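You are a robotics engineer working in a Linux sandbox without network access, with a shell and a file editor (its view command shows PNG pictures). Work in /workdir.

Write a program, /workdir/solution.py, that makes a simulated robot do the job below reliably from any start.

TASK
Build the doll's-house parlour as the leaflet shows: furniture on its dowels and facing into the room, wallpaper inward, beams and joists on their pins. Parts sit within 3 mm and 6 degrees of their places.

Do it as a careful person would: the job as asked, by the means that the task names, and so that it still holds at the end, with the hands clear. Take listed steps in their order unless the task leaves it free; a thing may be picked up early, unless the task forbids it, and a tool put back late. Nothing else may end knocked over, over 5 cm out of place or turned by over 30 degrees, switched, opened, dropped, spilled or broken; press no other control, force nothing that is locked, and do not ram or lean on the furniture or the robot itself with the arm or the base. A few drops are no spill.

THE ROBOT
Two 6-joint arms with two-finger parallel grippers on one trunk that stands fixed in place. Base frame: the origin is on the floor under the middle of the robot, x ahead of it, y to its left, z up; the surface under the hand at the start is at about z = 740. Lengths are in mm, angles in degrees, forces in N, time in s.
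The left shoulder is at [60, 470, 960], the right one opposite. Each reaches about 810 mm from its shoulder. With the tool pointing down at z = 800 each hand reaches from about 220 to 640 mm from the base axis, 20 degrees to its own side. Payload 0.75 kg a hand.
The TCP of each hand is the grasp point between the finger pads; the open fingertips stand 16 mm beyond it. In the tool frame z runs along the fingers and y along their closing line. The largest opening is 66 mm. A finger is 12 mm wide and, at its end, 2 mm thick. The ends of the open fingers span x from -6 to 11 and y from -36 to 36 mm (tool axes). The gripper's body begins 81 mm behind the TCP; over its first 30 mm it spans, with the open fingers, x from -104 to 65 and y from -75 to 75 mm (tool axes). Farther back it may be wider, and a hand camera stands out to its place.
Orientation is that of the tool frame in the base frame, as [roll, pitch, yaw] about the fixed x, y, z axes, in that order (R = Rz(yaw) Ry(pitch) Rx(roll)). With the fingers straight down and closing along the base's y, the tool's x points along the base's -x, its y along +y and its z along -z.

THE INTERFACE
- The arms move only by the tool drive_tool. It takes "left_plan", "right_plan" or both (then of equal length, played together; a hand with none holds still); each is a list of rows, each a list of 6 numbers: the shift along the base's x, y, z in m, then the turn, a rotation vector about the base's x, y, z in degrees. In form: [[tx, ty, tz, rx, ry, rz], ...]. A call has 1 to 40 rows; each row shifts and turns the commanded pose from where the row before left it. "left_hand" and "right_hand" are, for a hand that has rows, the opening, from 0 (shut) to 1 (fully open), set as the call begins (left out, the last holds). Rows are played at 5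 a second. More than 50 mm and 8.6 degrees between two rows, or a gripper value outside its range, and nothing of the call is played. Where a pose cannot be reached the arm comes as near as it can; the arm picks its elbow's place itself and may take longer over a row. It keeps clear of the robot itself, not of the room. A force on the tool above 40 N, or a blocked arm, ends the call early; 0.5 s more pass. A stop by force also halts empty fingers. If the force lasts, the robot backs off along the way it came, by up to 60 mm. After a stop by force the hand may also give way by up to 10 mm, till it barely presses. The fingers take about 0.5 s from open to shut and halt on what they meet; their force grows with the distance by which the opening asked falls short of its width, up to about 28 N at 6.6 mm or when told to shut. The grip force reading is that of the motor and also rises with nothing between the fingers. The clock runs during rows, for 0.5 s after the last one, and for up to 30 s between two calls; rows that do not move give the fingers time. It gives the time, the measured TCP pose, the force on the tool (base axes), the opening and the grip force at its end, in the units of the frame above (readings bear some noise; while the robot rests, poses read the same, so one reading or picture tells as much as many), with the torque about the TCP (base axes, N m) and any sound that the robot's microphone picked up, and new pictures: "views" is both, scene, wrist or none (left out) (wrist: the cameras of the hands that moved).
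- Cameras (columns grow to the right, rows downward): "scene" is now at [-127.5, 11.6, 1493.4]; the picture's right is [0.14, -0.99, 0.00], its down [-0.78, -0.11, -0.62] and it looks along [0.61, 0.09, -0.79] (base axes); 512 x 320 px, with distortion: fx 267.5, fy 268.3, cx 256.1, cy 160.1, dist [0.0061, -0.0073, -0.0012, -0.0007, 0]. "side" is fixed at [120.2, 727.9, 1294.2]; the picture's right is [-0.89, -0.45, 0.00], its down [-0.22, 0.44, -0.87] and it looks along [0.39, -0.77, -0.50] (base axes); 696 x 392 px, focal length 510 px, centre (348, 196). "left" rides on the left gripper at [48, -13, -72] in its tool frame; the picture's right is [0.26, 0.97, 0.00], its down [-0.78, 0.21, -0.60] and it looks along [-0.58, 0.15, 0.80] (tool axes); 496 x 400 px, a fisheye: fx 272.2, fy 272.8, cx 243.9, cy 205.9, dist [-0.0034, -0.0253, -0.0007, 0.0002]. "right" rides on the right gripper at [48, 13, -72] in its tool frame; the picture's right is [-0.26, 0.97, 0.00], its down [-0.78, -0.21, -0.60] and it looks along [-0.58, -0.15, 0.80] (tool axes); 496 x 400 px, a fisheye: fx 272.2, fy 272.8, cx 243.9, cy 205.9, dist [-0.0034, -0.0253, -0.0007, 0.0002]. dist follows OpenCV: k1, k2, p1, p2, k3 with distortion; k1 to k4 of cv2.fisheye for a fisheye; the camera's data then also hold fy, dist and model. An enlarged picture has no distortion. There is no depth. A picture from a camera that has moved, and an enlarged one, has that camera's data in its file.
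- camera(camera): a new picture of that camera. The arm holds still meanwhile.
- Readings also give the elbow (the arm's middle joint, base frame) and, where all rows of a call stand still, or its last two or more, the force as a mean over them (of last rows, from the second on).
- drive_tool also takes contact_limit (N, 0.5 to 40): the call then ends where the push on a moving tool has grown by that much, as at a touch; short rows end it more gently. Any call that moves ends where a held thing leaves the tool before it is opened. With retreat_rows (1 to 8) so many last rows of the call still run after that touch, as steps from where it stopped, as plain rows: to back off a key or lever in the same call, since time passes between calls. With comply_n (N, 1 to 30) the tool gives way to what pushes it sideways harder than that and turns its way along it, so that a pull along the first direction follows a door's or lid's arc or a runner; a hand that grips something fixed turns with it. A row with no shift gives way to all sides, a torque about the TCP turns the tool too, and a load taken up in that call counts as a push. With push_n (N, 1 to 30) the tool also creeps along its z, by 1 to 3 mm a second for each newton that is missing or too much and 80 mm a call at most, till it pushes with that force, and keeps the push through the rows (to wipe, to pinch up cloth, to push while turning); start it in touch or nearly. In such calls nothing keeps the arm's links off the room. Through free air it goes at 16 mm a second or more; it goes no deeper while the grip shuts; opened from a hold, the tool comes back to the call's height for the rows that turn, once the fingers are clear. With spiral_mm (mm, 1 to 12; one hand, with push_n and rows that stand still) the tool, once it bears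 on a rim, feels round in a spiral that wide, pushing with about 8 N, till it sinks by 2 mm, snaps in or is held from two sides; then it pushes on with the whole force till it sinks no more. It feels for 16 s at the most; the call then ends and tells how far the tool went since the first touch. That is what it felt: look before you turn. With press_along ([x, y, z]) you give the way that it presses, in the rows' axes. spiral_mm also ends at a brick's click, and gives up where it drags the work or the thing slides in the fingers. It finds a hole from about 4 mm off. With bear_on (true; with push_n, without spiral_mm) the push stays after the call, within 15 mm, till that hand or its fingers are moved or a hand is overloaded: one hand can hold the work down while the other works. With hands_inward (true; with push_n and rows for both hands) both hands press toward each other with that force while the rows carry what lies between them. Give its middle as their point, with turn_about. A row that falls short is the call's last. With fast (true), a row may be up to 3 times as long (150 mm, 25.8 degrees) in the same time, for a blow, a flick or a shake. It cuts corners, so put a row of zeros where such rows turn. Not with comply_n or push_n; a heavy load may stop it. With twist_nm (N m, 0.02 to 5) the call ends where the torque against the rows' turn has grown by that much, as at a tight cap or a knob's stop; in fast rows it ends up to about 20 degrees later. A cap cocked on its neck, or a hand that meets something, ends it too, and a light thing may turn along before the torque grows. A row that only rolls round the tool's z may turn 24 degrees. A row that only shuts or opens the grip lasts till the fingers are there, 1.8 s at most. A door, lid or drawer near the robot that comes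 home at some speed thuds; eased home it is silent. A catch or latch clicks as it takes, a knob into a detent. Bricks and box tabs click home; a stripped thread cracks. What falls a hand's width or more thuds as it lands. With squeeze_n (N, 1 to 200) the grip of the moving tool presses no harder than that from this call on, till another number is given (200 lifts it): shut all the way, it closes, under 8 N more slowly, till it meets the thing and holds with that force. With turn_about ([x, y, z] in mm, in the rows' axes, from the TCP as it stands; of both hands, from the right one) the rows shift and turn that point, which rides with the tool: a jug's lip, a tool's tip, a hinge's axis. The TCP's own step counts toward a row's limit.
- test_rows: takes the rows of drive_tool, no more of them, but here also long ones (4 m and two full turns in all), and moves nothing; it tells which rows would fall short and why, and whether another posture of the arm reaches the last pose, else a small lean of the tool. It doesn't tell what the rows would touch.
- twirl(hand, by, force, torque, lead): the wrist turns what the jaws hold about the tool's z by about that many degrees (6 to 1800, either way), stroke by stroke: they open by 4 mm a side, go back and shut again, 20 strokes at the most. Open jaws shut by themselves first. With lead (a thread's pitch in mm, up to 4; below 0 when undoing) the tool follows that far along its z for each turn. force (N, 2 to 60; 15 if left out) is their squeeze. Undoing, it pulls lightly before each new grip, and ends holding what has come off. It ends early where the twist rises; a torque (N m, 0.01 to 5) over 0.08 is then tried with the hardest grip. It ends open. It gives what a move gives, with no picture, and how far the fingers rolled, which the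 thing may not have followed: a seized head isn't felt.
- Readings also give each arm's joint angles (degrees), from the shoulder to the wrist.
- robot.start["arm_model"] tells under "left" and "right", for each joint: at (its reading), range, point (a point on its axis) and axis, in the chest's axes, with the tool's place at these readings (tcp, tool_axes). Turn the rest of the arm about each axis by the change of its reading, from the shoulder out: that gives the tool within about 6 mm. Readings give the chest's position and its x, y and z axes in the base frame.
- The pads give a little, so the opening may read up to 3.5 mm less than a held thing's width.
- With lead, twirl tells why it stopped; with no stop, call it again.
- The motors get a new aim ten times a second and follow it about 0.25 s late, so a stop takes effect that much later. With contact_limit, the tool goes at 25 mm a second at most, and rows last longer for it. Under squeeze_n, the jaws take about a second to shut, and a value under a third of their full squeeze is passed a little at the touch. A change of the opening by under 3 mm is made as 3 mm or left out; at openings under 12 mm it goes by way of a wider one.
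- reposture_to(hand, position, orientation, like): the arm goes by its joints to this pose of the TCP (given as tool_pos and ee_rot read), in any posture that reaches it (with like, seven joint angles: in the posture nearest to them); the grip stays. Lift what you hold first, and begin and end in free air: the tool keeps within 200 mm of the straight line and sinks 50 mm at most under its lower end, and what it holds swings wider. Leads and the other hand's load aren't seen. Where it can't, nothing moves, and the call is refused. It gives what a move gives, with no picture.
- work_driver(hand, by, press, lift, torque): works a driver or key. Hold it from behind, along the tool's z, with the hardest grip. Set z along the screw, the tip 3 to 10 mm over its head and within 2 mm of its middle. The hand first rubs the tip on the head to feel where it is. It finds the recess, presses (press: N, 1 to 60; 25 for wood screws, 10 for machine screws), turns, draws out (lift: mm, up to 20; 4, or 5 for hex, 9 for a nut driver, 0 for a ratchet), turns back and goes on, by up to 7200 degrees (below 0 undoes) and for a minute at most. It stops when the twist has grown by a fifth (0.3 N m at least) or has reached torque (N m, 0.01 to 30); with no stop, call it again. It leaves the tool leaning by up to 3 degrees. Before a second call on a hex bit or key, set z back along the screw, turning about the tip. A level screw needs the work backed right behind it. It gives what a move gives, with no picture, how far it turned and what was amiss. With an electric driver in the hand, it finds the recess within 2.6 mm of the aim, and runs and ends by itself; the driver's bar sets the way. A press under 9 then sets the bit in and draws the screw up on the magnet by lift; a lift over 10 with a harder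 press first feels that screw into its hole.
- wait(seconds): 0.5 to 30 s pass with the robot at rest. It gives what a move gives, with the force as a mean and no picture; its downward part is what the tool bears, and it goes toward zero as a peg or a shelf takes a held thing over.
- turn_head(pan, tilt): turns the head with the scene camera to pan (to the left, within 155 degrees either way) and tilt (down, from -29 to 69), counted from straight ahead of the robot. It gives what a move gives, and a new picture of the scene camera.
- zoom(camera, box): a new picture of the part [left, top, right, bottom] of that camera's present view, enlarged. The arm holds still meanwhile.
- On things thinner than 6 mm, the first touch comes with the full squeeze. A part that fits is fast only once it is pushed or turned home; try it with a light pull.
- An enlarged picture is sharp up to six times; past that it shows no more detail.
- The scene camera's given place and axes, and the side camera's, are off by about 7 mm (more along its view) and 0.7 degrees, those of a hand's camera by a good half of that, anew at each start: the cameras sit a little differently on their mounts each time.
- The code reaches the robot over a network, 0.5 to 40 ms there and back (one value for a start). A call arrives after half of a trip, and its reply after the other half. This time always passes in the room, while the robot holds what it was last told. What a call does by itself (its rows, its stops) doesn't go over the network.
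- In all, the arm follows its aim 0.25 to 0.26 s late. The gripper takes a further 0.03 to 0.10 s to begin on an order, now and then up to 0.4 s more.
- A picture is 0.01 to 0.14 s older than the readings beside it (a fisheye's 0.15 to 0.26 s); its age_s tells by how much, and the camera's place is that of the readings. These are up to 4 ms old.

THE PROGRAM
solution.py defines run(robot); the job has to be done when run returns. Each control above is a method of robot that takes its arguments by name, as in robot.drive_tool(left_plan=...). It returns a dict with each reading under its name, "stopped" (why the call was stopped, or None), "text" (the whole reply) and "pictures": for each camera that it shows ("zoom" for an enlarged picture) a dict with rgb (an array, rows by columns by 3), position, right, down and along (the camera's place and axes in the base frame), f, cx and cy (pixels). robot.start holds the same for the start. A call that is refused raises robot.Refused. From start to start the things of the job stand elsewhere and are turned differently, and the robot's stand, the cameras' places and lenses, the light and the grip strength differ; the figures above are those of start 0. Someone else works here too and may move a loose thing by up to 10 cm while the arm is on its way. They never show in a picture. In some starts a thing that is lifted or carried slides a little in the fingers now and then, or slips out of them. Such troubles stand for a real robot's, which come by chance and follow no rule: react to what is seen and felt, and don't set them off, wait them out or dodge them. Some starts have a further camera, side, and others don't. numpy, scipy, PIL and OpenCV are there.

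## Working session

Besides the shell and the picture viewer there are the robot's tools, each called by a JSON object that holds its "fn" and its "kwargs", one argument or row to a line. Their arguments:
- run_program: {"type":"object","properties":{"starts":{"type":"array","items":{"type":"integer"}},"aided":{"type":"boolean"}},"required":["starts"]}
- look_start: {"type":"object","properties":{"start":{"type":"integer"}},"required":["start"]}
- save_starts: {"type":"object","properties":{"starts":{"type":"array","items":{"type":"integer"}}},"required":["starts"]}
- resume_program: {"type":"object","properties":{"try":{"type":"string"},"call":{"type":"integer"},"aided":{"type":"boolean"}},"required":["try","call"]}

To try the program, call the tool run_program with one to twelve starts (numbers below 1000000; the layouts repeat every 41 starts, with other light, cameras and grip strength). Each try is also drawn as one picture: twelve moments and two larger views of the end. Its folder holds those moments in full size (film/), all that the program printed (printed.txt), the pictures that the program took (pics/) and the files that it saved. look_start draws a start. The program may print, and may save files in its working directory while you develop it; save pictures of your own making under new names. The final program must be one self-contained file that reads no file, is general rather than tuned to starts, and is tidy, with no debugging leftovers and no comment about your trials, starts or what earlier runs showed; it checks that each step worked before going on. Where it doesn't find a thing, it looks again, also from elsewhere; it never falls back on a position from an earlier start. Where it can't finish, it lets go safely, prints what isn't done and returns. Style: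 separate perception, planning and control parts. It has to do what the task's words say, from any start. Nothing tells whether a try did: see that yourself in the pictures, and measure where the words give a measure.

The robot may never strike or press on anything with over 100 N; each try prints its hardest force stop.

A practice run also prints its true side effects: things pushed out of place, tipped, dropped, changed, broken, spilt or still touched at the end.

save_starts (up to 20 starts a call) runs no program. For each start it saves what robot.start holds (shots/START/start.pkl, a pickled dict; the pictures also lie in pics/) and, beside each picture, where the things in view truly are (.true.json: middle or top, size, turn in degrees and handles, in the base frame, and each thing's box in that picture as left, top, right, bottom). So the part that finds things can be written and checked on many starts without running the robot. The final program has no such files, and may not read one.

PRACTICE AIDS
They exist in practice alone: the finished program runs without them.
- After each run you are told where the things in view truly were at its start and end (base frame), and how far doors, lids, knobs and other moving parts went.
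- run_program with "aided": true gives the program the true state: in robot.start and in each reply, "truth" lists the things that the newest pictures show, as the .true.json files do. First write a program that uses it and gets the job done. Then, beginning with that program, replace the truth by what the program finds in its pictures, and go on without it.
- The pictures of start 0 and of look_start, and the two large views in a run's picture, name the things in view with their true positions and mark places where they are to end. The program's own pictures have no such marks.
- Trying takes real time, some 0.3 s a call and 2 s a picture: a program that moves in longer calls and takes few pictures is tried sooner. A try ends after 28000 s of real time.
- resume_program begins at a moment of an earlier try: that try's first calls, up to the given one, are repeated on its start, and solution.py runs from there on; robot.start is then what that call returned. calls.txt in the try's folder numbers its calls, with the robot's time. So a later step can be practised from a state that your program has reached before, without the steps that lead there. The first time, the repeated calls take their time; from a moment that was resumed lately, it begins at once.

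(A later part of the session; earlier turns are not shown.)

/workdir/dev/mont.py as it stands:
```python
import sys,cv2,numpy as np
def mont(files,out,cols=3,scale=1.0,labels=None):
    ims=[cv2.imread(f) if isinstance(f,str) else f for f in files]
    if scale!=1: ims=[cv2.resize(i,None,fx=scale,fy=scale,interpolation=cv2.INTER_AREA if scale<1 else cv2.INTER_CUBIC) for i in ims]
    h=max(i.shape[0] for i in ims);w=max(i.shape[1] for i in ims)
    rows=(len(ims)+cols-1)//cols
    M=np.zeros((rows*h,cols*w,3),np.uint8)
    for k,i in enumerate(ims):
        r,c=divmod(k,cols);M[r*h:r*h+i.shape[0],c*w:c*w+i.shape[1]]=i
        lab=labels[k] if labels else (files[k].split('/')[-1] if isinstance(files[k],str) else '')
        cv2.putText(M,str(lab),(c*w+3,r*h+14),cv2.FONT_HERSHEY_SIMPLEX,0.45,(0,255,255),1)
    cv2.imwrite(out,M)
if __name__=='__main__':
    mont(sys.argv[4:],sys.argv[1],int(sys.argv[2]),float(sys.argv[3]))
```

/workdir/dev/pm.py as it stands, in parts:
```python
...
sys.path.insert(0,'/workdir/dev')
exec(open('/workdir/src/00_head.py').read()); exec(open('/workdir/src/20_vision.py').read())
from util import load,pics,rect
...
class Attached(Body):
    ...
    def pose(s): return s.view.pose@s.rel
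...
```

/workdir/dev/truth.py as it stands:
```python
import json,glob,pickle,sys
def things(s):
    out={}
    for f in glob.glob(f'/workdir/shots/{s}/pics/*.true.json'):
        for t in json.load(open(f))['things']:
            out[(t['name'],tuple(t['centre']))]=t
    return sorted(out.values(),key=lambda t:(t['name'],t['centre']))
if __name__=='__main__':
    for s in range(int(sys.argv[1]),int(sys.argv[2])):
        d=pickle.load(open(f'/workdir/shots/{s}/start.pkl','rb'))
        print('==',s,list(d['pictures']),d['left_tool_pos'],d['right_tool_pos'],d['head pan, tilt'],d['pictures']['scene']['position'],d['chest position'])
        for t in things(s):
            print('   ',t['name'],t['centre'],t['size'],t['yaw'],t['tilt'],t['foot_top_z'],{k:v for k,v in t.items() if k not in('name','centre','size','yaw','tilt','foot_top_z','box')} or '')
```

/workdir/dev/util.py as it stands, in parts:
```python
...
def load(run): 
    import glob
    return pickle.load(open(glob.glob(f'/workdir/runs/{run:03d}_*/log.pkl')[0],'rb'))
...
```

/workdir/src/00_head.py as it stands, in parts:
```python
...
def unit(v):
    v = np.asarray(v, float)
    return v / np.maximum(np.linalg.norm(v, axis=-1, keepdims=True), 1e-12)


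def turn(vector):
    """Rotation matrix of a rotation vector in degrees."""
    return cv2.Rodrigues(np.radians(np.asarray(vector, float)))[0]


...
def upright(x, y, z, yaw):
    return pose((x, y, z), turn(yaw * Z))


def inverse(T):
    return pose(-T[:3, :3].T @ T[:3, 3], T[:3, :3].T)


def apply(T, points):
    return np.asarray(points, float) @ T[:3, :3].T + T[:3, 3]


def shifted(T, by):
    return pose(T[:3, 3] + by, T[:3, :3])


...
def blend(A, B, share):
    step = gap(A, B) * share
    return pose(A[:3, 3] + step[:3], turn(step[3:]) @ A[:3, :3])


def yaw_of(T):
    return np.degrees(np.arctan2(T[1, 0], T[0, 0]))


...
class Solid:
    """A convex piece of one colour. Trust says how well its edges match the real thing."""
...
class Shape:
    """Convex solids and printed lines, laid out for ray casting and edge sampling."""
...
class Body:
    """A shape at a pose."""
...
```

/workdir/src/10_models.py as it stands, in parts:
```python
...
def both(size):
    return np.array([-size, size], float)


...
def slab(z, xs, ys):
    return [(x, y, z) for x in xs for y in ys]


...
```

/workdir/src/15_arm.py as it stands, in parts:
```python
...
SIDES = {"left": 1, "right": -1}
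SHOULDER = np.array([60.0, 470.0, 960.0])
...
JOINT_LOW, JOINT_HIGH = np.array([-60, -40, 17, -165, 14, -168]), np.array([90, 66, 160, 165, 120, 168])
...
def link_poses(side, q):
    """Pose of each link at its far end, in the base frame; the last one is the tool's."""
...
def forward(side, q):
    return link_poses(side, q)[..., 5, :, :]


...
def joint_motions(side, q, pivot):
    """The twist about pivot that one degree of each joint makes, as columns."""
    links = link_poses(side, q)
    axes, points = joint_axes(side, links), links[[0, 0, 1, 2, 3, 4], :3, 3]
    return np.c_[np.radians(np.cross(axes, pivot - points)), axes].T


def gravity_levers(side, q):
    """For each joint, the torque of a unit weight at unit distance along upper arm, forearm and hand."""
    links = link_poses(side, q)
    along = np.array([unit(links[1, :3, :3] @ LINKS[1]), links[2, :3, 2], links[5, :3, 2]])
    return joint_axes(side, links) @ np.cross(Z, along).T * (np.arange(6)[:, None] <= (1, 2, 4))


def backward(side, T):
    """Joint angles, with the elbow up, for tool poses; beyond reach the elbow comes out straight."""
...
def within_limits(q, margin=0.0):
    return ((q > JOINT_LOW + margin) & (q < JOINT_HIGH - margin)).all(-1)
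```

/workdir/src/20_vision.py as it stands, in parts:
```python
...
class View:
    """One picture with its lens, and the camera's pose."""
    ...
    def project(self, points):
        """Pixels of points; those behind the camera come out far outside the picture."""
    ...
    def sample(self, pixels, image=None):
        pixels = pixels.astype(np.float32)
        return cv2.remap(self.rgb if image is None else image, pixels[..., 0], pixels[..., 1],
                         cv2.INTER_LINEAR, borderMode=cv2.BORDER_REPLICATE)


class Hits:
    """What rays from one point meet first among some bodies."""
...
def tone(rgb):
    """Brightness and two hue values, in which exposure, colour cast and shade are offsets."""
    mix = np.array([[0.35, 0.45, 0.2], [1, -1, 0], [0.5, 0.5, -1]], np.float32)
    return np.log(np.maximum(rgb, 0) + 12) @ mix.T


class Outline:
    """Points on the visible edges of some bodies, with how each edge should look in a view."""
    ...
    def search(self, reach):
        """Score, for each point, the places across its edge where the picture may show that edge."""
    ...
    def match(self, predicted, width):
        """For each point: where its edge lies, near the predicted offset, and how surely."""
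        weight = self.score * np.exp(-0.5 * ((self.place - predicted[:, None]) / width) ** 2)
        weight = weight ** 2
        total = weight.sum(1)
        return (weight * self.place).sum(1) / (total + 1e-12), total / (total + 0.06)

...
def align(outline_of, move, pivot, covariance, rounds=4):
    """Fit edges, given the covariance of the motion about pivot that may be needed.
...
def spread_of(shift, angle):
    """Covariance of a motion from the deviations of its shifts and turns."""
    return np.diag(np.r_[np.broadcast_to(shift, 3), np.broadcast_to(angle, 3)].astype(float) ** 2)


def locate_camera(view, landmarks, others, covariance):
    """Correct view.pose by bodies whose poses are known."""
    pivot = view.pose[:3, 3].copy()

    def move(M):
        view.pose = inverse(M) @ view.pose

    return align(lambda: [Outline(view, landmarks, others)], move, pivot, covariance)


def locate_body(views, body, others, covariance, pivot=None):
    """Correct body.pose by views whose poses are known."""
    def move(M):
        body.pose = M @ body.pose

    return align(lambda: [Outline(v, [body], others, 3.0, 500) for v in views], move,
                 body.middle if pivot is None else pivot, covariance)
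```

```bash
cd /workdir; cat >> src/15_arm.py <<'E'


def brick(xs, ys, zs):
    return slab(zs[0], xs, ys) + slab(zs[1], xs, ys)


def hand_pieces(side, opening):
    """Corners of the convex pieces of a hand, in the tool frame; the two finger ends come first."""
    tip = slab(16, (-1.5, 9.5), (0, 2)) + slab(-34, (-19, 19), (3, 23.5))
    root = brick((-27, 30), (4, 28), (-34, -78))
    fingers = [(np.array(piece) + (0, opening / 2, 0)) * (1, s, 1) for piece in (tip, root) for s in (-1, 1)]
    return np.array(fingers + [brick((-22, 30), both(77), (-77, -108)), brick((-120, -22), both(25), (-84, -140)),
                               brick((30, 65), both(13) - 13 * side, (-69, -105)),
                               brick((-42, 32), both(32), (-108, -225))], float)


FOREARM = np.array([brick(both(28), both(32), (25, -320))], float)
UPPER_LINK = np.array([slab(20, both(30), both(35)) + slab(-300, both(30) - 59.5, both(35))], float)


def arm_mask(pieces):
    return Shape([Solid(corners, RUBBER, 0) for corners in pieces])


PALM_MASKS = {side: arm_mask(hand_pieces(side, 0)[4:]) for side in (-1, 1)}
LINK_MASKS = {1: arm_mask(UPPER_LINK), 2: arm_mask(FOREARM)}
E
cat > src/22_reckon.py <<'E'


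class Reckoning:
    """Where the kit and the hands truly are, given what the motors read.

    A Kalman filter learns the kit's place and each arm's errors (of its joints' zeros, gears
    and sag, and of its links) from what the hand cameras see. It also follows a remainder that
    holds only near the present posture.
    """

    ARM = np.r_[[1.6] * 6, [0.5] * 12, [0.3] * 6, [0.06] * 3, [0.12] * 3, [1.0] * 8, [0.5] * 3]
    FLEETING = np.r_[24:30, 38:41]

    def __init__(self, kit):
        self.first_kit, self.last = kit, {}
        self.covariance = np.diag(np.r_[12, 12, 12, 0.8, self.ARM, self.ARM] ** 2)
        self.state = np.zeros(len(self.covariance))

    @property
    def kit(self):
        return pose(self.first_kit[:3, 3] + self.state[:3], turn(self.state[3] * Z) @ self.first_kit[:3, :3])

    def _slots(self, side):
        return 4 + np.arange(len(self.ARM)) + (side < 0) * len(self.ARM)

    @staticmethod
    def _features(side, q):
        links, angle = link_poses(side, q), np.radians(q - (30, 35, 75, 0, 60, 0))
        sag = gravity_levers(side, q) @ (1.0, 0.55, 0.4)
        bend = np.hstack([np.diag(f) for f in (np.ones(6), np.sin(angle), np.cos(angle) - 1, sag, np.ones(6))])
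        return bend, np.c_[np.eye(3), links[1, :3, 2], links[2, :3, 2], links[5, :3, :3], np.eye(3)]

    def errors(self, side, q):
        """What has to be added to the joint angles, and then to the tool's position."""
        bend, shift = self._features(side, q)
        state = self.state[self._slots(side)]
        return bend @ state[:30], shift @ state[30:]

    def tool(self, side, q):
        """The tool's pose in the kit frame at these readings."""
        bend, shift = self.errors(side, q)
        return inverse(self.kit) @ shifted(forward(side, q + bend), shift)

    def readings(self, side, tool):
        """The readings at which the tool has this pose in the kit frame."""
        goal = self.kit @ tool
        q = backward(side, goal)
        for _ in range(3):
            bend, shift = self.errors(side, q)
            q = backward(side, shifted(goal, -shift)) - bend
        return q

    def arrive(self, side, q):
        kept = np.exp(-np.linalg.norm(q - self.last.get(side, q)) / 40)
        self.last[side], slots = q, self._slots(side)[self.FLEETING]
        self.state[slots] *= kept
        self.covariance[slots] *= kept
        self.covariance[:, slots] *= kept
        self.covariance[slots, slots] += (1 - kept ** 2) * self.ARM[self.FLEETING] ** 2

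    def _sensitivity(self, side, q, pivot):
        bend, shift = self._features(side, q)
        kit, H = self.kit, np.zeros((6, len(self.state)))
        H[:3, :3], H[:, 3] = -np.eye(3), -np.r_[np.radians(np.cross(Z, apply(kit, pivot) - kit[:3, 3])), Z]
        H[:, self._slots(side)] = np.c_[joint_motions(side, q + self.errors(side, q)[0], apply(kit, pivot)) @ bend,
                                        np.vstack([shift, 0 * shift])]
        return np.kron(np.eye(2), kit[:3, :3].T) @ H

    def doubt(self, side, q, pivot):
        """Covariance of the hand's pose, as a motion about pivot."""
        H = self._sensitivity(side, q, pivot)
        return H @ self.covariance @ H.T + spread_of(0.25, 0.07)

    def learn(self, side, q, pivot, twist, information):
        """Take in that the hand was seen to lie off by twist."""
        prior = self.doubt(side, q, pivot)
        gain = self.covariance @ self._sensitivity(side, q, pivot).T @ np.linalg.inv(prior)
        self.state += gain @ twist
        self.covariance -= gain @ (prior - np.linalg.inv(np.linalg.inv(prior) + information)) @ gain.T
E
cat > src/30_paths.py <<'E'


# ======================================================================================
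# Planning: clearance and paths
# ======================================================================================

def blocks_of(shape):
    """Corners of boxes round the solids of a shape, leaving out what is only paint."""
    spans = [np.c_[s.points.min(0), s.points.max(0)] for s in shape.solids]
    return np.array([brick(*span) for span in spans if np.ptp(span, axis=1).min() > 0.6], float)


BLOCKS = {id(shape): blocks_of(shape) for shape in list(SHAPES.values()) + [f.shape for f in FIXTURES]}
SURROUNDINGS = [(np.array([brick((0, 60), both(300), (0, 330))], float), pose((155, 0, BENCH_TOP), turn(24 * Y))),
                (np.array([brick((60, 340), (440, 660), (BENCH_TOP, 50)),
                           brick((140, 340), (-640, -460), (BENCH_TOP, 35))], float), np.eye(4))]


class Obstacles:
    """Boxes to keep clear of, from a list of (corners of pieces, pose)."""

    def __init__(self, groups):
        low = np.vstack([corners.min(1) for corners, _ in groups])
        high = np.vstack([corners.max(1) for corners, _ in groups])
        poses = np.array([T for corners, T in groups for _ in corners])
        self.half, self.axes = (high - low) / 2, poses[:, :3, :3]
        self.centre = np.einsum("kij,kj->ki", self.axes, (low + high) / 2) + poses[:, :3, 3]
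        self.extent = np.einsum("kij,kj->ki", np.abs(self.axes), self.half)

    def clearance(self, pieces, poses, cap):
        """For each pose, the least gap (at most cap) between the pieces and the boxes."""
        corners = np.einsum("nij,mcj->nmci", poses[:, :3, :3], pieces, optimize=True) + poses[:, None, None, :3, 3]
        low, high = corners.min(2), corners.max(2)
        near = np.flatnonzero(((self.centre + self.extent > low.min((0, 1)) - cap)
                               & (self.centre - self.extent < high.max((0, 1)) + cap)).all(1))
        apart = np.maximum(np.abs((low + high)[:, :, None] / 2 - self.centre[near])
                           - (high - low)[:, :, None] / 2 - self.extent[near], 0)
        n, m, k = np.nonzero((apart ** 2).sum(-1) < cap ** 2)
        least, k = np.full(len(poses), float(cap)), near[k]
        if len(n):
            c = ((corners[n, m] - self.centre[k, None]) @ self.axes[k]).astype(np.float32)
            edges = c[:, [2, 1, 4, 5, 6, 7]] - c[:, [0, 0, 0, 1, 2, 3]]
            faces = np.cross(edges[:, [0, 0, 0, 1, 1]], edges[:, [1, 2, 5, 2, 5]])
            own = np.eye(3, dtype=np.float32)
            axes = np.concatenate([faces, np.broadcast_to(own, (len(c), 3, 3)),
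                                   np.cross(edges[:, :, None], own).reshape(-1, 18, 3)], 1)
            length = np.linalg.norm(axes, axis=2)
            shadow = c @ axes.transpose(0, 2, 1)
            gaps = np.maximum(shadow.min(1), -shadow.max(1)) - (np.abs(axes) @ self.half[k, :, None])[..., 0]
            np.minimum.at(least, n, np.where(length > 1e-3, gaps / (length + 1e-9), -np.inf).max(1))
        return least


class Space:
    """The room that one arm has, with what it carries. Its joint angles are the true ones."""

    def __init__(self, side, kit, bend, obstacles, opening, load=None):
        self.side, self.kit, self.bend, self.obstacles = side, kit, bend, obstacles
        self.pieces = hand_pieces(side, opening)
        if load is not None:
            self.pieces = np.vstack([self.pieces, load])

    def joints(self, tools):
        return backward(self.side, self.kit @ tools)

    def tools(self, q):
        return inverse(self.kit) @ forward(self.side, q)

    def reaches(self, q, margin=0.0):
        return within_limits(q - self.bend, margin) & (q[..., 2] > JOINT_LOW[2] - 2 + margin)

    def clearance(self, q, cap=40):
        links = inverse(self.kit) @ link_poses(self.side, np.atleast_2d(q))
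        return np.minimum(self.obstacles.clearance(self.pieces, links[:, 5], cap),
                          self.obstacles.clearance(FOREARM, links[:, 2], cap))

    def strides(self, q):
        """How far the hand's quickest corner goes between postures."""
        tools = forward(self.side, q)
        corners = np.einsum("nij,cj->nci", tools[:, :3, :3], self.pieces[:, [0, 3, 5, 6]].reshape(-1, 3))
        return np.linalg.norm(np.diff(corners + tools[:, None, :3, 3], axis=0), axis=2).max(1)

    def line(self, a, b, step=10):
        """Postures from a to b, straight in the joints."""
        length = self.strides(np.linspace(a, b, 5)).sum()
        return np.linspace(a, b, int(length / step) + 2)

    def straight(self, a, b, step=5):
        """Postures that take the tool straight from pose a to pose b."""
        count = int(np.linalg.norm(gap(a, b) * (1, 1, 1, 2, 2, 2)) / step) + 2
        return self.joints(np.array([blend(a, b, share) for share in np.linspace(0, 1, count)]))

    def _ways_out(self, q):
        """Short ways from a posture into freer air: up, back along the fingers, or some of each."""
        tool, ways = self.tools(q), [q[None]]
        inward = unit((apply(inverse(self.kit), SHOULDER * (1, self.side, 1)) - tool[:3, 3]) * (1, 1, 0))
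        for rise, back in ((50, 0), (110, 0), (170, 0), (40, 50), (110, 60), (0, 60)):
            for pull in (0, 15, 40, 80):
                way = self.straight(tool, shifted(tool, rise * Z - back * tool[:3, 2] + pull * inward), 12)
                if self.reaches(way[2:]).all() and np.abs(np.diff(way, axis=0)).max() < 15:
                    ways.append(way)
                    break
        return ways

    def route(self, start, goal, margin=12):
        """A clear way between two postures and its clearances, or None."""
        ends = np.minimum(self.clearance(np.array([start, goal])), margin)

        def weigh(way, slack):
            clear, strides = self.clearance(way), self.strides(way) if len(way) > 1 else np.zeros(0)
            run = np.r_[0, np.cumsum(strides)]
            needed = np.minimum(np.minimum(slack[0] - 1.5 + 0.1 * run, slack[1] - 1.5 + 0.1 * run[::-1]), margin)
            return way, clear, (strides / pace_for(clear[1:])).sum() if (clear >= needed).all() else np.inf

        direct = weigh(self.line(start, goal), ends)
        if direct[2] < 1.3 * self.strides(direct[0]).sum() / pace_for(40) + 6:
            return direct[:2]
        outs, ins = ([w for w in (weigh(way, (end, 99)) for way in self._ways_out(q)) if w[2] < np.inf]
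                     for q, end in zip((start, goal), ends))
        pairs = sorted(itertools.product(outs, ins), key=lambda p: p[0][2] + p[1][2] - 0.4 * (p[0][1][-1] + p[1][1][-1]))
        options, random = [direct], np.random.default_rng(1)
        for attempt in range(60 if pairs else 0):
            a, b = pairs[attempt % min(len(pairs), 10)]
            stops = [a[0][-1], b[0][-1]]
            if attempt >= 6:
                via = np.mean(stops, 0) + (0, -18, 0, 0, 0, 0) + random.normal(size=6) * (8, 10, 10, 20, 15, 30)
                stops.insert(1, np.clip(via, JOINT_LOW + 8, JOINT_HIGH - 8))
            middle = weigh(np.vstack([self.line(p, q)[1:] for p, q in zip(stops, stops[1:])]),
                           (min(a[1][-1], margin), min(b[1][-1], margin)))
            options.append((np.vstack([a[0], middle[0], b[0][-2::-1]]), np.r_[a[1], middle[1], b[1][-2::-1]],
                            a[2] + middle[2] + b[2]))
            best = min(options, key=lambda option: option[2])
            if best[2] < np.inf and attempt >= 2:
                return best[:2]
        return direct[:2] if direct[2] < np.inf else None


def pace_for(clearance):
    """Millimetres a row at which the soft arm still keeps to its path closely enough."""
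    return np.clip(1.3 * np.asarray(clearance, float), 6, 52)
E
cat > src/40_hand.py <<'E'


# ======================================================================================
# Control: one arm
# ======================================================================================

class Trouble(Exception):
    """A step did not go as planned."""


class Hand:
    """Drives one arm, making up for its joints' sag and friction."""

    def __init__(self, link, name):
        self.link, self.name, self.side = link, name, SIDES[name]
        self.command, self.held, self.grip, self.mount = None, None, None, None
        self.slack = np.zeros((6, 2))
        self.slack_doubt = np.tile(np.diag([0.15, 0.07]) ** 2, (6, 1, 1))
        self.read(link.robot.start)

    def read(self, reply):
        """Take the joint angles, refined by the finer reading of the tool's pose."""
        q = np.delete(np.array(reply[self.name + "_joint angles"], float), 2)
        self.read_tool = pose(reply[self.name + "_tool_pos"], Rotation.from_euler(
            "xyz", reply[self.name + "_ee_rot"], degrees=True).as_matrix())
        weight = np.array([12, 12, 12, 20, 20, 20])
        J = joint_motions(self.side, q, self.read_tool[:3, 3]) * weight[:, None]
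        miss = gap(forward(self.side, q), self.read_tool) * weight
        self.q = q + np.linalg.solve(J.T @ J + 20 ** 2 * np.eye(6), J.T @ miss)
        self.opening = float(reply[self.name + "_opening"])
        self.force = np.array(reply[self.name + "_contact_force"], float)

    def _lead(self, q, heading):
        """How far the command has to lie beyond each joint to keep it moving that way (0: to rest)."""
        levers = gravity_levers(self.side, q)
        sag = levers @ (1.0, 0.55, 0.2) + levers[:, 2] * (0, 0, 0, 0.3, 0.1, 0)
        friction = np.array([0.34, 0.05 + 0.57 * abs(sag[1]), 0.33, 0.13, 0.13, 0.28])
        return -sag + heading * (friction + self.slack[:, 1])

    def _learn(self, miss, heading, travel):
        """Update the estimates of the command and of the friction by how far a move fell short."""
        self.slack_doubt[:, 0, 0] += (0.002 * min(travel, 60)) ** 2 + 0.02 ** 2
        self.slack_doubt[:, 1, 1] += (0.0006 * min(travel, 60)) ** 2
        h = np.c_[np.ones(6), heading] * np.abs(heading)[:, None]
        ph = np.einsum("jab,jb->ja", self.slack_doubt, h)
        gain = ph / ((ph * h).sum(1) + 0.08 ** 2)[:, None]
        self.slack_doubt -= gain[:, :, None] * ph[:, None]
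        self.slack[:, 1] = np.clip(self.slack[:, 1] + gain[:, 1] * miss, -0.12, 0.3)
        self.command = forward(self.side, backward(self.side, self.command) - gain[:, 0] * miss)

    def _lose_track(self):
        self.command = forward(self.side, self.q + self._lead(self.q, 0))
        self.slack_doubt[:, 0, 0] += 0.5 ** 2

    def swing_to(self, q):
        """Go by the joints, through free air, to a known command."""
        goal = forward(self.side, q + self._lead(q, 0))
        self.link.call("reposture_to", hand=self.name, position=goal[:3, 3].tolist(), like=np.insert(q, 2, 0).tolist(),
                       orientation=Rotation.from_matrix(goal[:3, :3]).as_euler("xyz", degrees=True).tolist())
        self.command = goal

    def follow(self, postures, free=True, settle=2, opening=None, look=False, **options):
        """Play postures (as readings), one a row. Free says that nothing is expected to touch."""
        if self.command is None:
            self._lose_track()
        postures = np.reshape(postures, (-1, 6))
        commands, heading, anchor, start = [], np.zeros(6), self.q.copy(), self.q.copy()
        for index, q in enumerate(postures):
            ahead = postures[min(index + 2, len(postures) - 1)] - anchor
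            heading = np.where(np.abs(ahead) > (0.02, 0.04, 0.04, 0.05, 0.05, 0.1), np.sign(ahead), heading)
            heading = np.where(np.abs(q - anchor) > 0.1, np.sign(q - anchor), heading)
            anchor = np.where(heading * (q - anchor) > 0, q, anchor)
            commands.append(q + self._lead(q, heading))
        if commands:
            commands += [commands[-1]] * settle + [postures[-1] + self._lead(postures[-1], 0)]
        rows = []
        for goal in [forward(self.side, c) for c in commands] or [self.command] * settle:
            step = gap(self.command, goal)
            count = int(max(np.linalg.norm(step[:3]) / 49, np.linalg.norm(step[3:]) / 8.5)) + 1
            rows += [(step / count * (0.001, 0.001, 0.001, 1, 1, 1)).tolist()] * count
            self.command = goal
        if opening is not None:
            options[self.name + "_hand"] = float(np.clip(opening / FULL_OPENING, 0, 1))
        for chunk in np.array_split(np.arange(len(rows)), (len(rows) + 39) // 40):
            views = "wrist" if look and chunk[-1] == len(rows) - 1 else "none"
            reply = self.link.call("drive_tool", views=views, **{self.name + "_plan": [rows[k] for k in chunk]}, **options)
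            if reply["stopped"] or "out of reach" in reply["text"]:
                self._lose_track()
                raise Trouble(f"the {self.name} arm stopped: {reply['stopped'] or 'out of reach'}")
        if free and commands:
            self._learn((postures[-1] - self.q) * (np.abs(self.q - start) > 0.04), heading, np.linalg.norm(self.q - start))
        return reply


class Link:
    """The robot, and the latest of its readings."""

    def __init__(self, robot):
        self.robot, self.listeners = robot, []

    def call(self, control, **arguments):
        try:
            reply = getattr(self.robot, control)(**arguments)
        except self.robot.Refused as refusal:
            raise Trouble(f"{control} was refused: {refusal}") from None
        if "left_tool_pos" in reply:
            for listener in self.listeners:
                listener(reply)
        return reply
E
```

```text
(no output)
```

```bash
cd /workdir; cat > src/24_kit.py <<'E'


def find_kit(view):
    """The kit's pose in the frame of view.pose, from a picture of the whole bench; None if it isn't there."""
    cell = 6.0
    xs, ys = np.meshgrid(np.arange(-100, 1200, cell), np.arange(-900, 900, cell), indexing="ij")
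    pixels = view.project(np.dstack([xs, ys, np.full_like(xs, 755)]))
    hues = np.ascontiguousarray(tone(view.sample(pixels))[..., 1:], np.float32)
    us, vs = np.meshgrid(np.arange(-432, 433, cell), np.arange(-432, 433, cell), indexing="ij")
    eye = np.array([0, 0, 5000.0])
    plan = Hits(FIXTURES, eye, unit(np.dstack([us, vs, 0 * us]).reshape(-1, 3) - eye))
    pattern = np.nan_to_num(tone(plan.colour)[:, 1:]).reshape(us.shape + (2,)).astype(np.float32)
    region = ((us > MAT_X[0] - 30) & (us < MAT_X[1] + 30) & (np.abs(vs) < MAT_Y[1] + 30)).astype(np.float32)
    pattern = (pattern - pattern[region > 0].mean(0)) * region[..., None]
    best, middle = (0, None), (len(us) - 1) / 2
    for yaw in range(-90, 91, 5):
        turned = cv2.warpAffine(pattern, cv2.getRotationMatrix2D((middle, middle), yaw, 1), us.shape)
        _, score, _, (column, row) = cv2.minMaxLoc(cv2.matchTemplate(hues, turned, cv2.TM_CCORR))
        if score > best[0]:
            best = score, upright(xs[row, 0] + middle * cell, ys[0, column] + middle * cell, 750, yaw)
    if best[1] is None:
        return None
    read = view.pose
    view.pose = inverse(best[1]) @ read

    def move(M):
        view.pose = inverse(M) @ view.pose

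    fit = align(lambda: [Outline(view, FIXTURES)], move, np.zeros(3), spread_of(9, (0.7, 0.7, 2)), rounds=6)
    if fit is None or fit.share < 0.4:
        return None
    level = turn(yaw_of(read @ inverse(view.pose)) * Z)
    return pose(read[:3, 3] - level @ view.pose[:3, 3], level)
E
cat > build.sh <<'E'
#!/bin/sh
# build.sh [dev files]: concatenate the sources (and dev add-ons) into solution.py
cd /workdir; cat src/*.py "$@" > solution.py
E
chmod +x build.sh
cat > dev/lib.py <<'E'
import sys,glob,pickle,time,os,json
sys.path.insert(0,'/workdir/dev')
for _f in sorted(glob.glob('/workdir/src/*.py')): exec(compile(open(_f).read(),_f,'exec'))
from mont import mont
from truth import things
np.set_printoptions(precision=2,suppress=True,linewidth=170)
def origin(s):
    w=[t for t in things(s) if 'post' in t['name']]
    return pose((w[0]['centre'][0]+145,w[0]['centre'][1]-194,750))
def start(s): return pickle.load(open(f'/workdir/shots/{s}/start.pkl','rb'))
def draw(view,outs,scale=2):
    im=cv2.resize(view.rgb[...,::-1].clip(0,255).astype(np.uint8),None,fx=scale,fy=scale,interpolation=cv2.INTER_CUBIC)
    for o in outs:
        if not len(o): continue
        o.search(4);pl,su=o.match(np.zeros(len(o)),0.8)
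        for q,s in zip(o.pixels,su):
            cv2.circle(im,tuple(np.rint(((q+.5)*scale-.5)*4).astype(int)),3,(0,255,0) if s>0.5 else (0,0,255),-1,cv2.LINE_AA,2)
    return im
gam=lambda im:(255*(im/255.)**0.6).astype(np.uint8)
E
cat > dev/t3.py <<'E'
from lib import *
for s in range(30):
    v=View(start(s)['pictures']['scene']);t=time.time();K=find_kit(v)
    print(s,None if K is None else gap(origin(s),K)[[0,1,2,5]],round(time.time()-t,2),end=' | ')
E
cd dev; python3 t3.py
```

```text
0 [10.2  -4.31 -6.51 -0.43] 0.24 | 1 [3.88 5.34 4.75 0.2 ] 0.28 | 2 [-4.53 -2.87 13.91 -0.33] 0.48 | 3 [ 10.08 -11.63 -11.17  -0.27] 0.33 | 4 [ 0.78  5.66 12.22 -0.41] 0.33 | 5 [ 0.42 -1.14  0.8   0.14] 0.26 | 6 [-2.13 11.45 16.58  0.39] 0.24 | 7 [ 6.49 -7.82 -1.87 -0.62] 0.26 | 8 [ 4.83 -3.28  5.56  0.01] 0.22 | 9 [  5.94  11.42 -10.02   0.66] 0.3 | 10 [-6.29 -7.25  7.08 -0.32] 0.37 | 11 [-4.44 -8.05  0.54 -0.45] 0.33 | 12 [ 10.93  -9.92 -11.2   -0.02] 0.38 | 13 [ 1.51 -8.63  3.69 -0.25] 0.24 | 14 [5.57 8.82 1.17 0.61] 0.27 | 15 [ 6.84 -1.13 -0.87 -0.21] 0.28 | 16 [ 7.67 10.01 -0.84  0.19] 0.22 | 17 [-3.09 -3.65  6.25  0.09] 0.44 | 18 [ 0.91  1.24  2.08 -0.32] 0.57 | 19 [9.27 4.1  2.57 0.44] 0.31 | 20 [ 16.66   0.77 -12.47  -0.63] 0.31 | 21 [ 2.44 -4.82  7.07 -0.29] 0.24 | 22 [ 4.78 -4.96  6.02 -0.21] 0.29 | 23 [ 5.7  -2.38 13.1  -0.29] 0.22 | 24 [ 7.48  2.42 -1.67  0.02] 0.22 | 25 [ 1.94 11.01  5.97  0.37] 0.26 | 26 [ 7.99 -4.02 -6.03 -0.15] 0.33 | 27 [ 6.37  6.32 -7.34 -0.07] 0.42 | 28 [11.67 12.6   1.86  0.51] 0.31 | 29 [ 9.77 15.9   6.51  0.64] 0.24 | 
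```

```bash
cd /workdir; python3 - <<'E'
s=open('src/20_vision.py').read()
old=s[s.index('def locate_camera'):s.index('def locate_body')]
new='''def locate_camera(view, landmarks, others, covariance, carried=()):
    """Correct view.pose, and the bodies carried with the camera, by bodies whose poses are known."""
    def move(M):
        for thing in (view, *carried):
            thing.pose = inverse(M) @ thing.pose

    return align(lambda: [Outline(view, landmarks, [*others, *carried])], move, view.pose[:3, 3].copy(), covariance)


'''
open('src/20_vision.py','w').write(s.replace(old,new))
E
cat > dev/x1.py <<'E'

# ---------------- experiment ----------------
import pickle,time
np.set_printoptions(precision=2,suppress=True,linewidth=170)
def pointing(az,tilt,roll=0): return turn(az*Z)@turn(-tilt*Y)@np.diag([-1.,1,-1])@turn(roll*Z)
def run(robot):
    link=Link(robot);hands=[Hand(link,n) for n in SIDES];LOG=[]
    for h in hands: link.listeners.append(h.read)
    for h in hands: h.swing_to(backward(h.side,pose((330,480*h.side,1040),pointing(0,0))))
    r=link.call('turn_head',pan=0,tilt=46);v=View(r['pictures']['scene']);K=find_kit(v);print(K[:3,3],yaw_of(K))
    LOG.append(('scene',r));rk=Reckoning(K)
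    link.listeners.append(lambda r:[rk.arrive(h.side,h.q) for h in hands])
    ob=Obstacles([(BLOCKS[id(f.shape)],f.pose) for f in FIXTURES]+SURROUNDINGS+[(np.array([brick((-190,130),(150,400),(0,140)),brick((-190,130),(-500,0),(0,90))],float),np.eye(4))])
    def look(h,r):
        v=View(r['pictures'][h.name])
        if h.mount is None: h.mount=inverse(h.read_tool)@v.read_pose
        T=rk.tool(h.side,h.q);v.pose=T@h.mount;pv=v.pose[:3,3].copy();before=v.pose
        car=[Body('f',FINGER_MASKS[s],T@pose((0,s*h.opening/2,0))) for s in(-1,1)]
        t=time.time();f=locate_camera(v,FIXTURES,[],rk.doubt(h.side,h.q,pv)+spread_of(.1,.01),car)
        print(' look',gap(before,v.pose),round(f.share,2),round(f.count),round(time.time()-t,2))
        rk.learn(h.side,h.q,pv,gap(before,v.pose),f.information/8)
        LOG.append(('look',r,h.name,v.pose))
    def go(h,T,**kw):
        sp=Space(h.side,rk.kit,0,ob,66);a=sp.joints(rk.tool(h.side,h.q));b=sp.joints(T);t=time.time()
        way,clear=sp.route(a,b);rows=np.r_[0,np.cumsum(sp.strides(way)/pace_for(clear[1:]))]
        at=np.linspace(0,rows[-1],int(rows[-1])+2)[1:]
        qs=np.array([np.interp(at,rows,c) for c in way.T]).T
        print('route',len(qs),round(time.time()-t,2),b.round(),end=' ')
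        r=h.follow([rk.readings(h.side,x) for x in sp.tools(qs)],**kw);print(gap(T,rk.tool(h.side,h.q)));return r
    rng=np.random.default_rng(0)
    for h in hands:
        s=h.side
        look(h,go(h,pose((-110,90*s,240),pointing(-35*s,10)),look=True))
        T=pose((-70,60*s,130),pointing(-20*s,25))
        look(h,go(h,T,look=True))
        for op in(45,25,10,0): look(h,h.follow([],opening=op,settle=3,look=True))
        h.follow([],opening=66)
        for T in[pose((-60,100*s,170),pointing(0,20)),pose((20,70*s,140),pointing(0,55)),pose((20,120*s,200),pointing(-90*s,60))]:
            if not within_limits(backward(s,rk.kit@T),2): print('skip');continue
            look(h,go(h,T,look=True))
            for k in range(8):
                G=shifted(T,rng.normal(size=3)*(1.5,1.5,0)-Z*2*k) if k else T
                e0=gap(G,rk.tool(s,h.q));h.follow(rk.readings(s,G));e1=gap(G,rk.tool(s,h.q));h.follow(rk.readings(s,G));e2=gap(G,rk.tool(s,h.q))
                print('   ',e0[:3].round(1),e1.round(1),e2.round(1))
            print(h.slack[:,1])
        go(h,inverse(rk.kit)@pose((330,480*s,1040),pointing(0,0)))
    pickle.dump(LOG,open('log.pkl','wb'))
E
./build.sh dev/x1.py
```

```text
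(no output)
```

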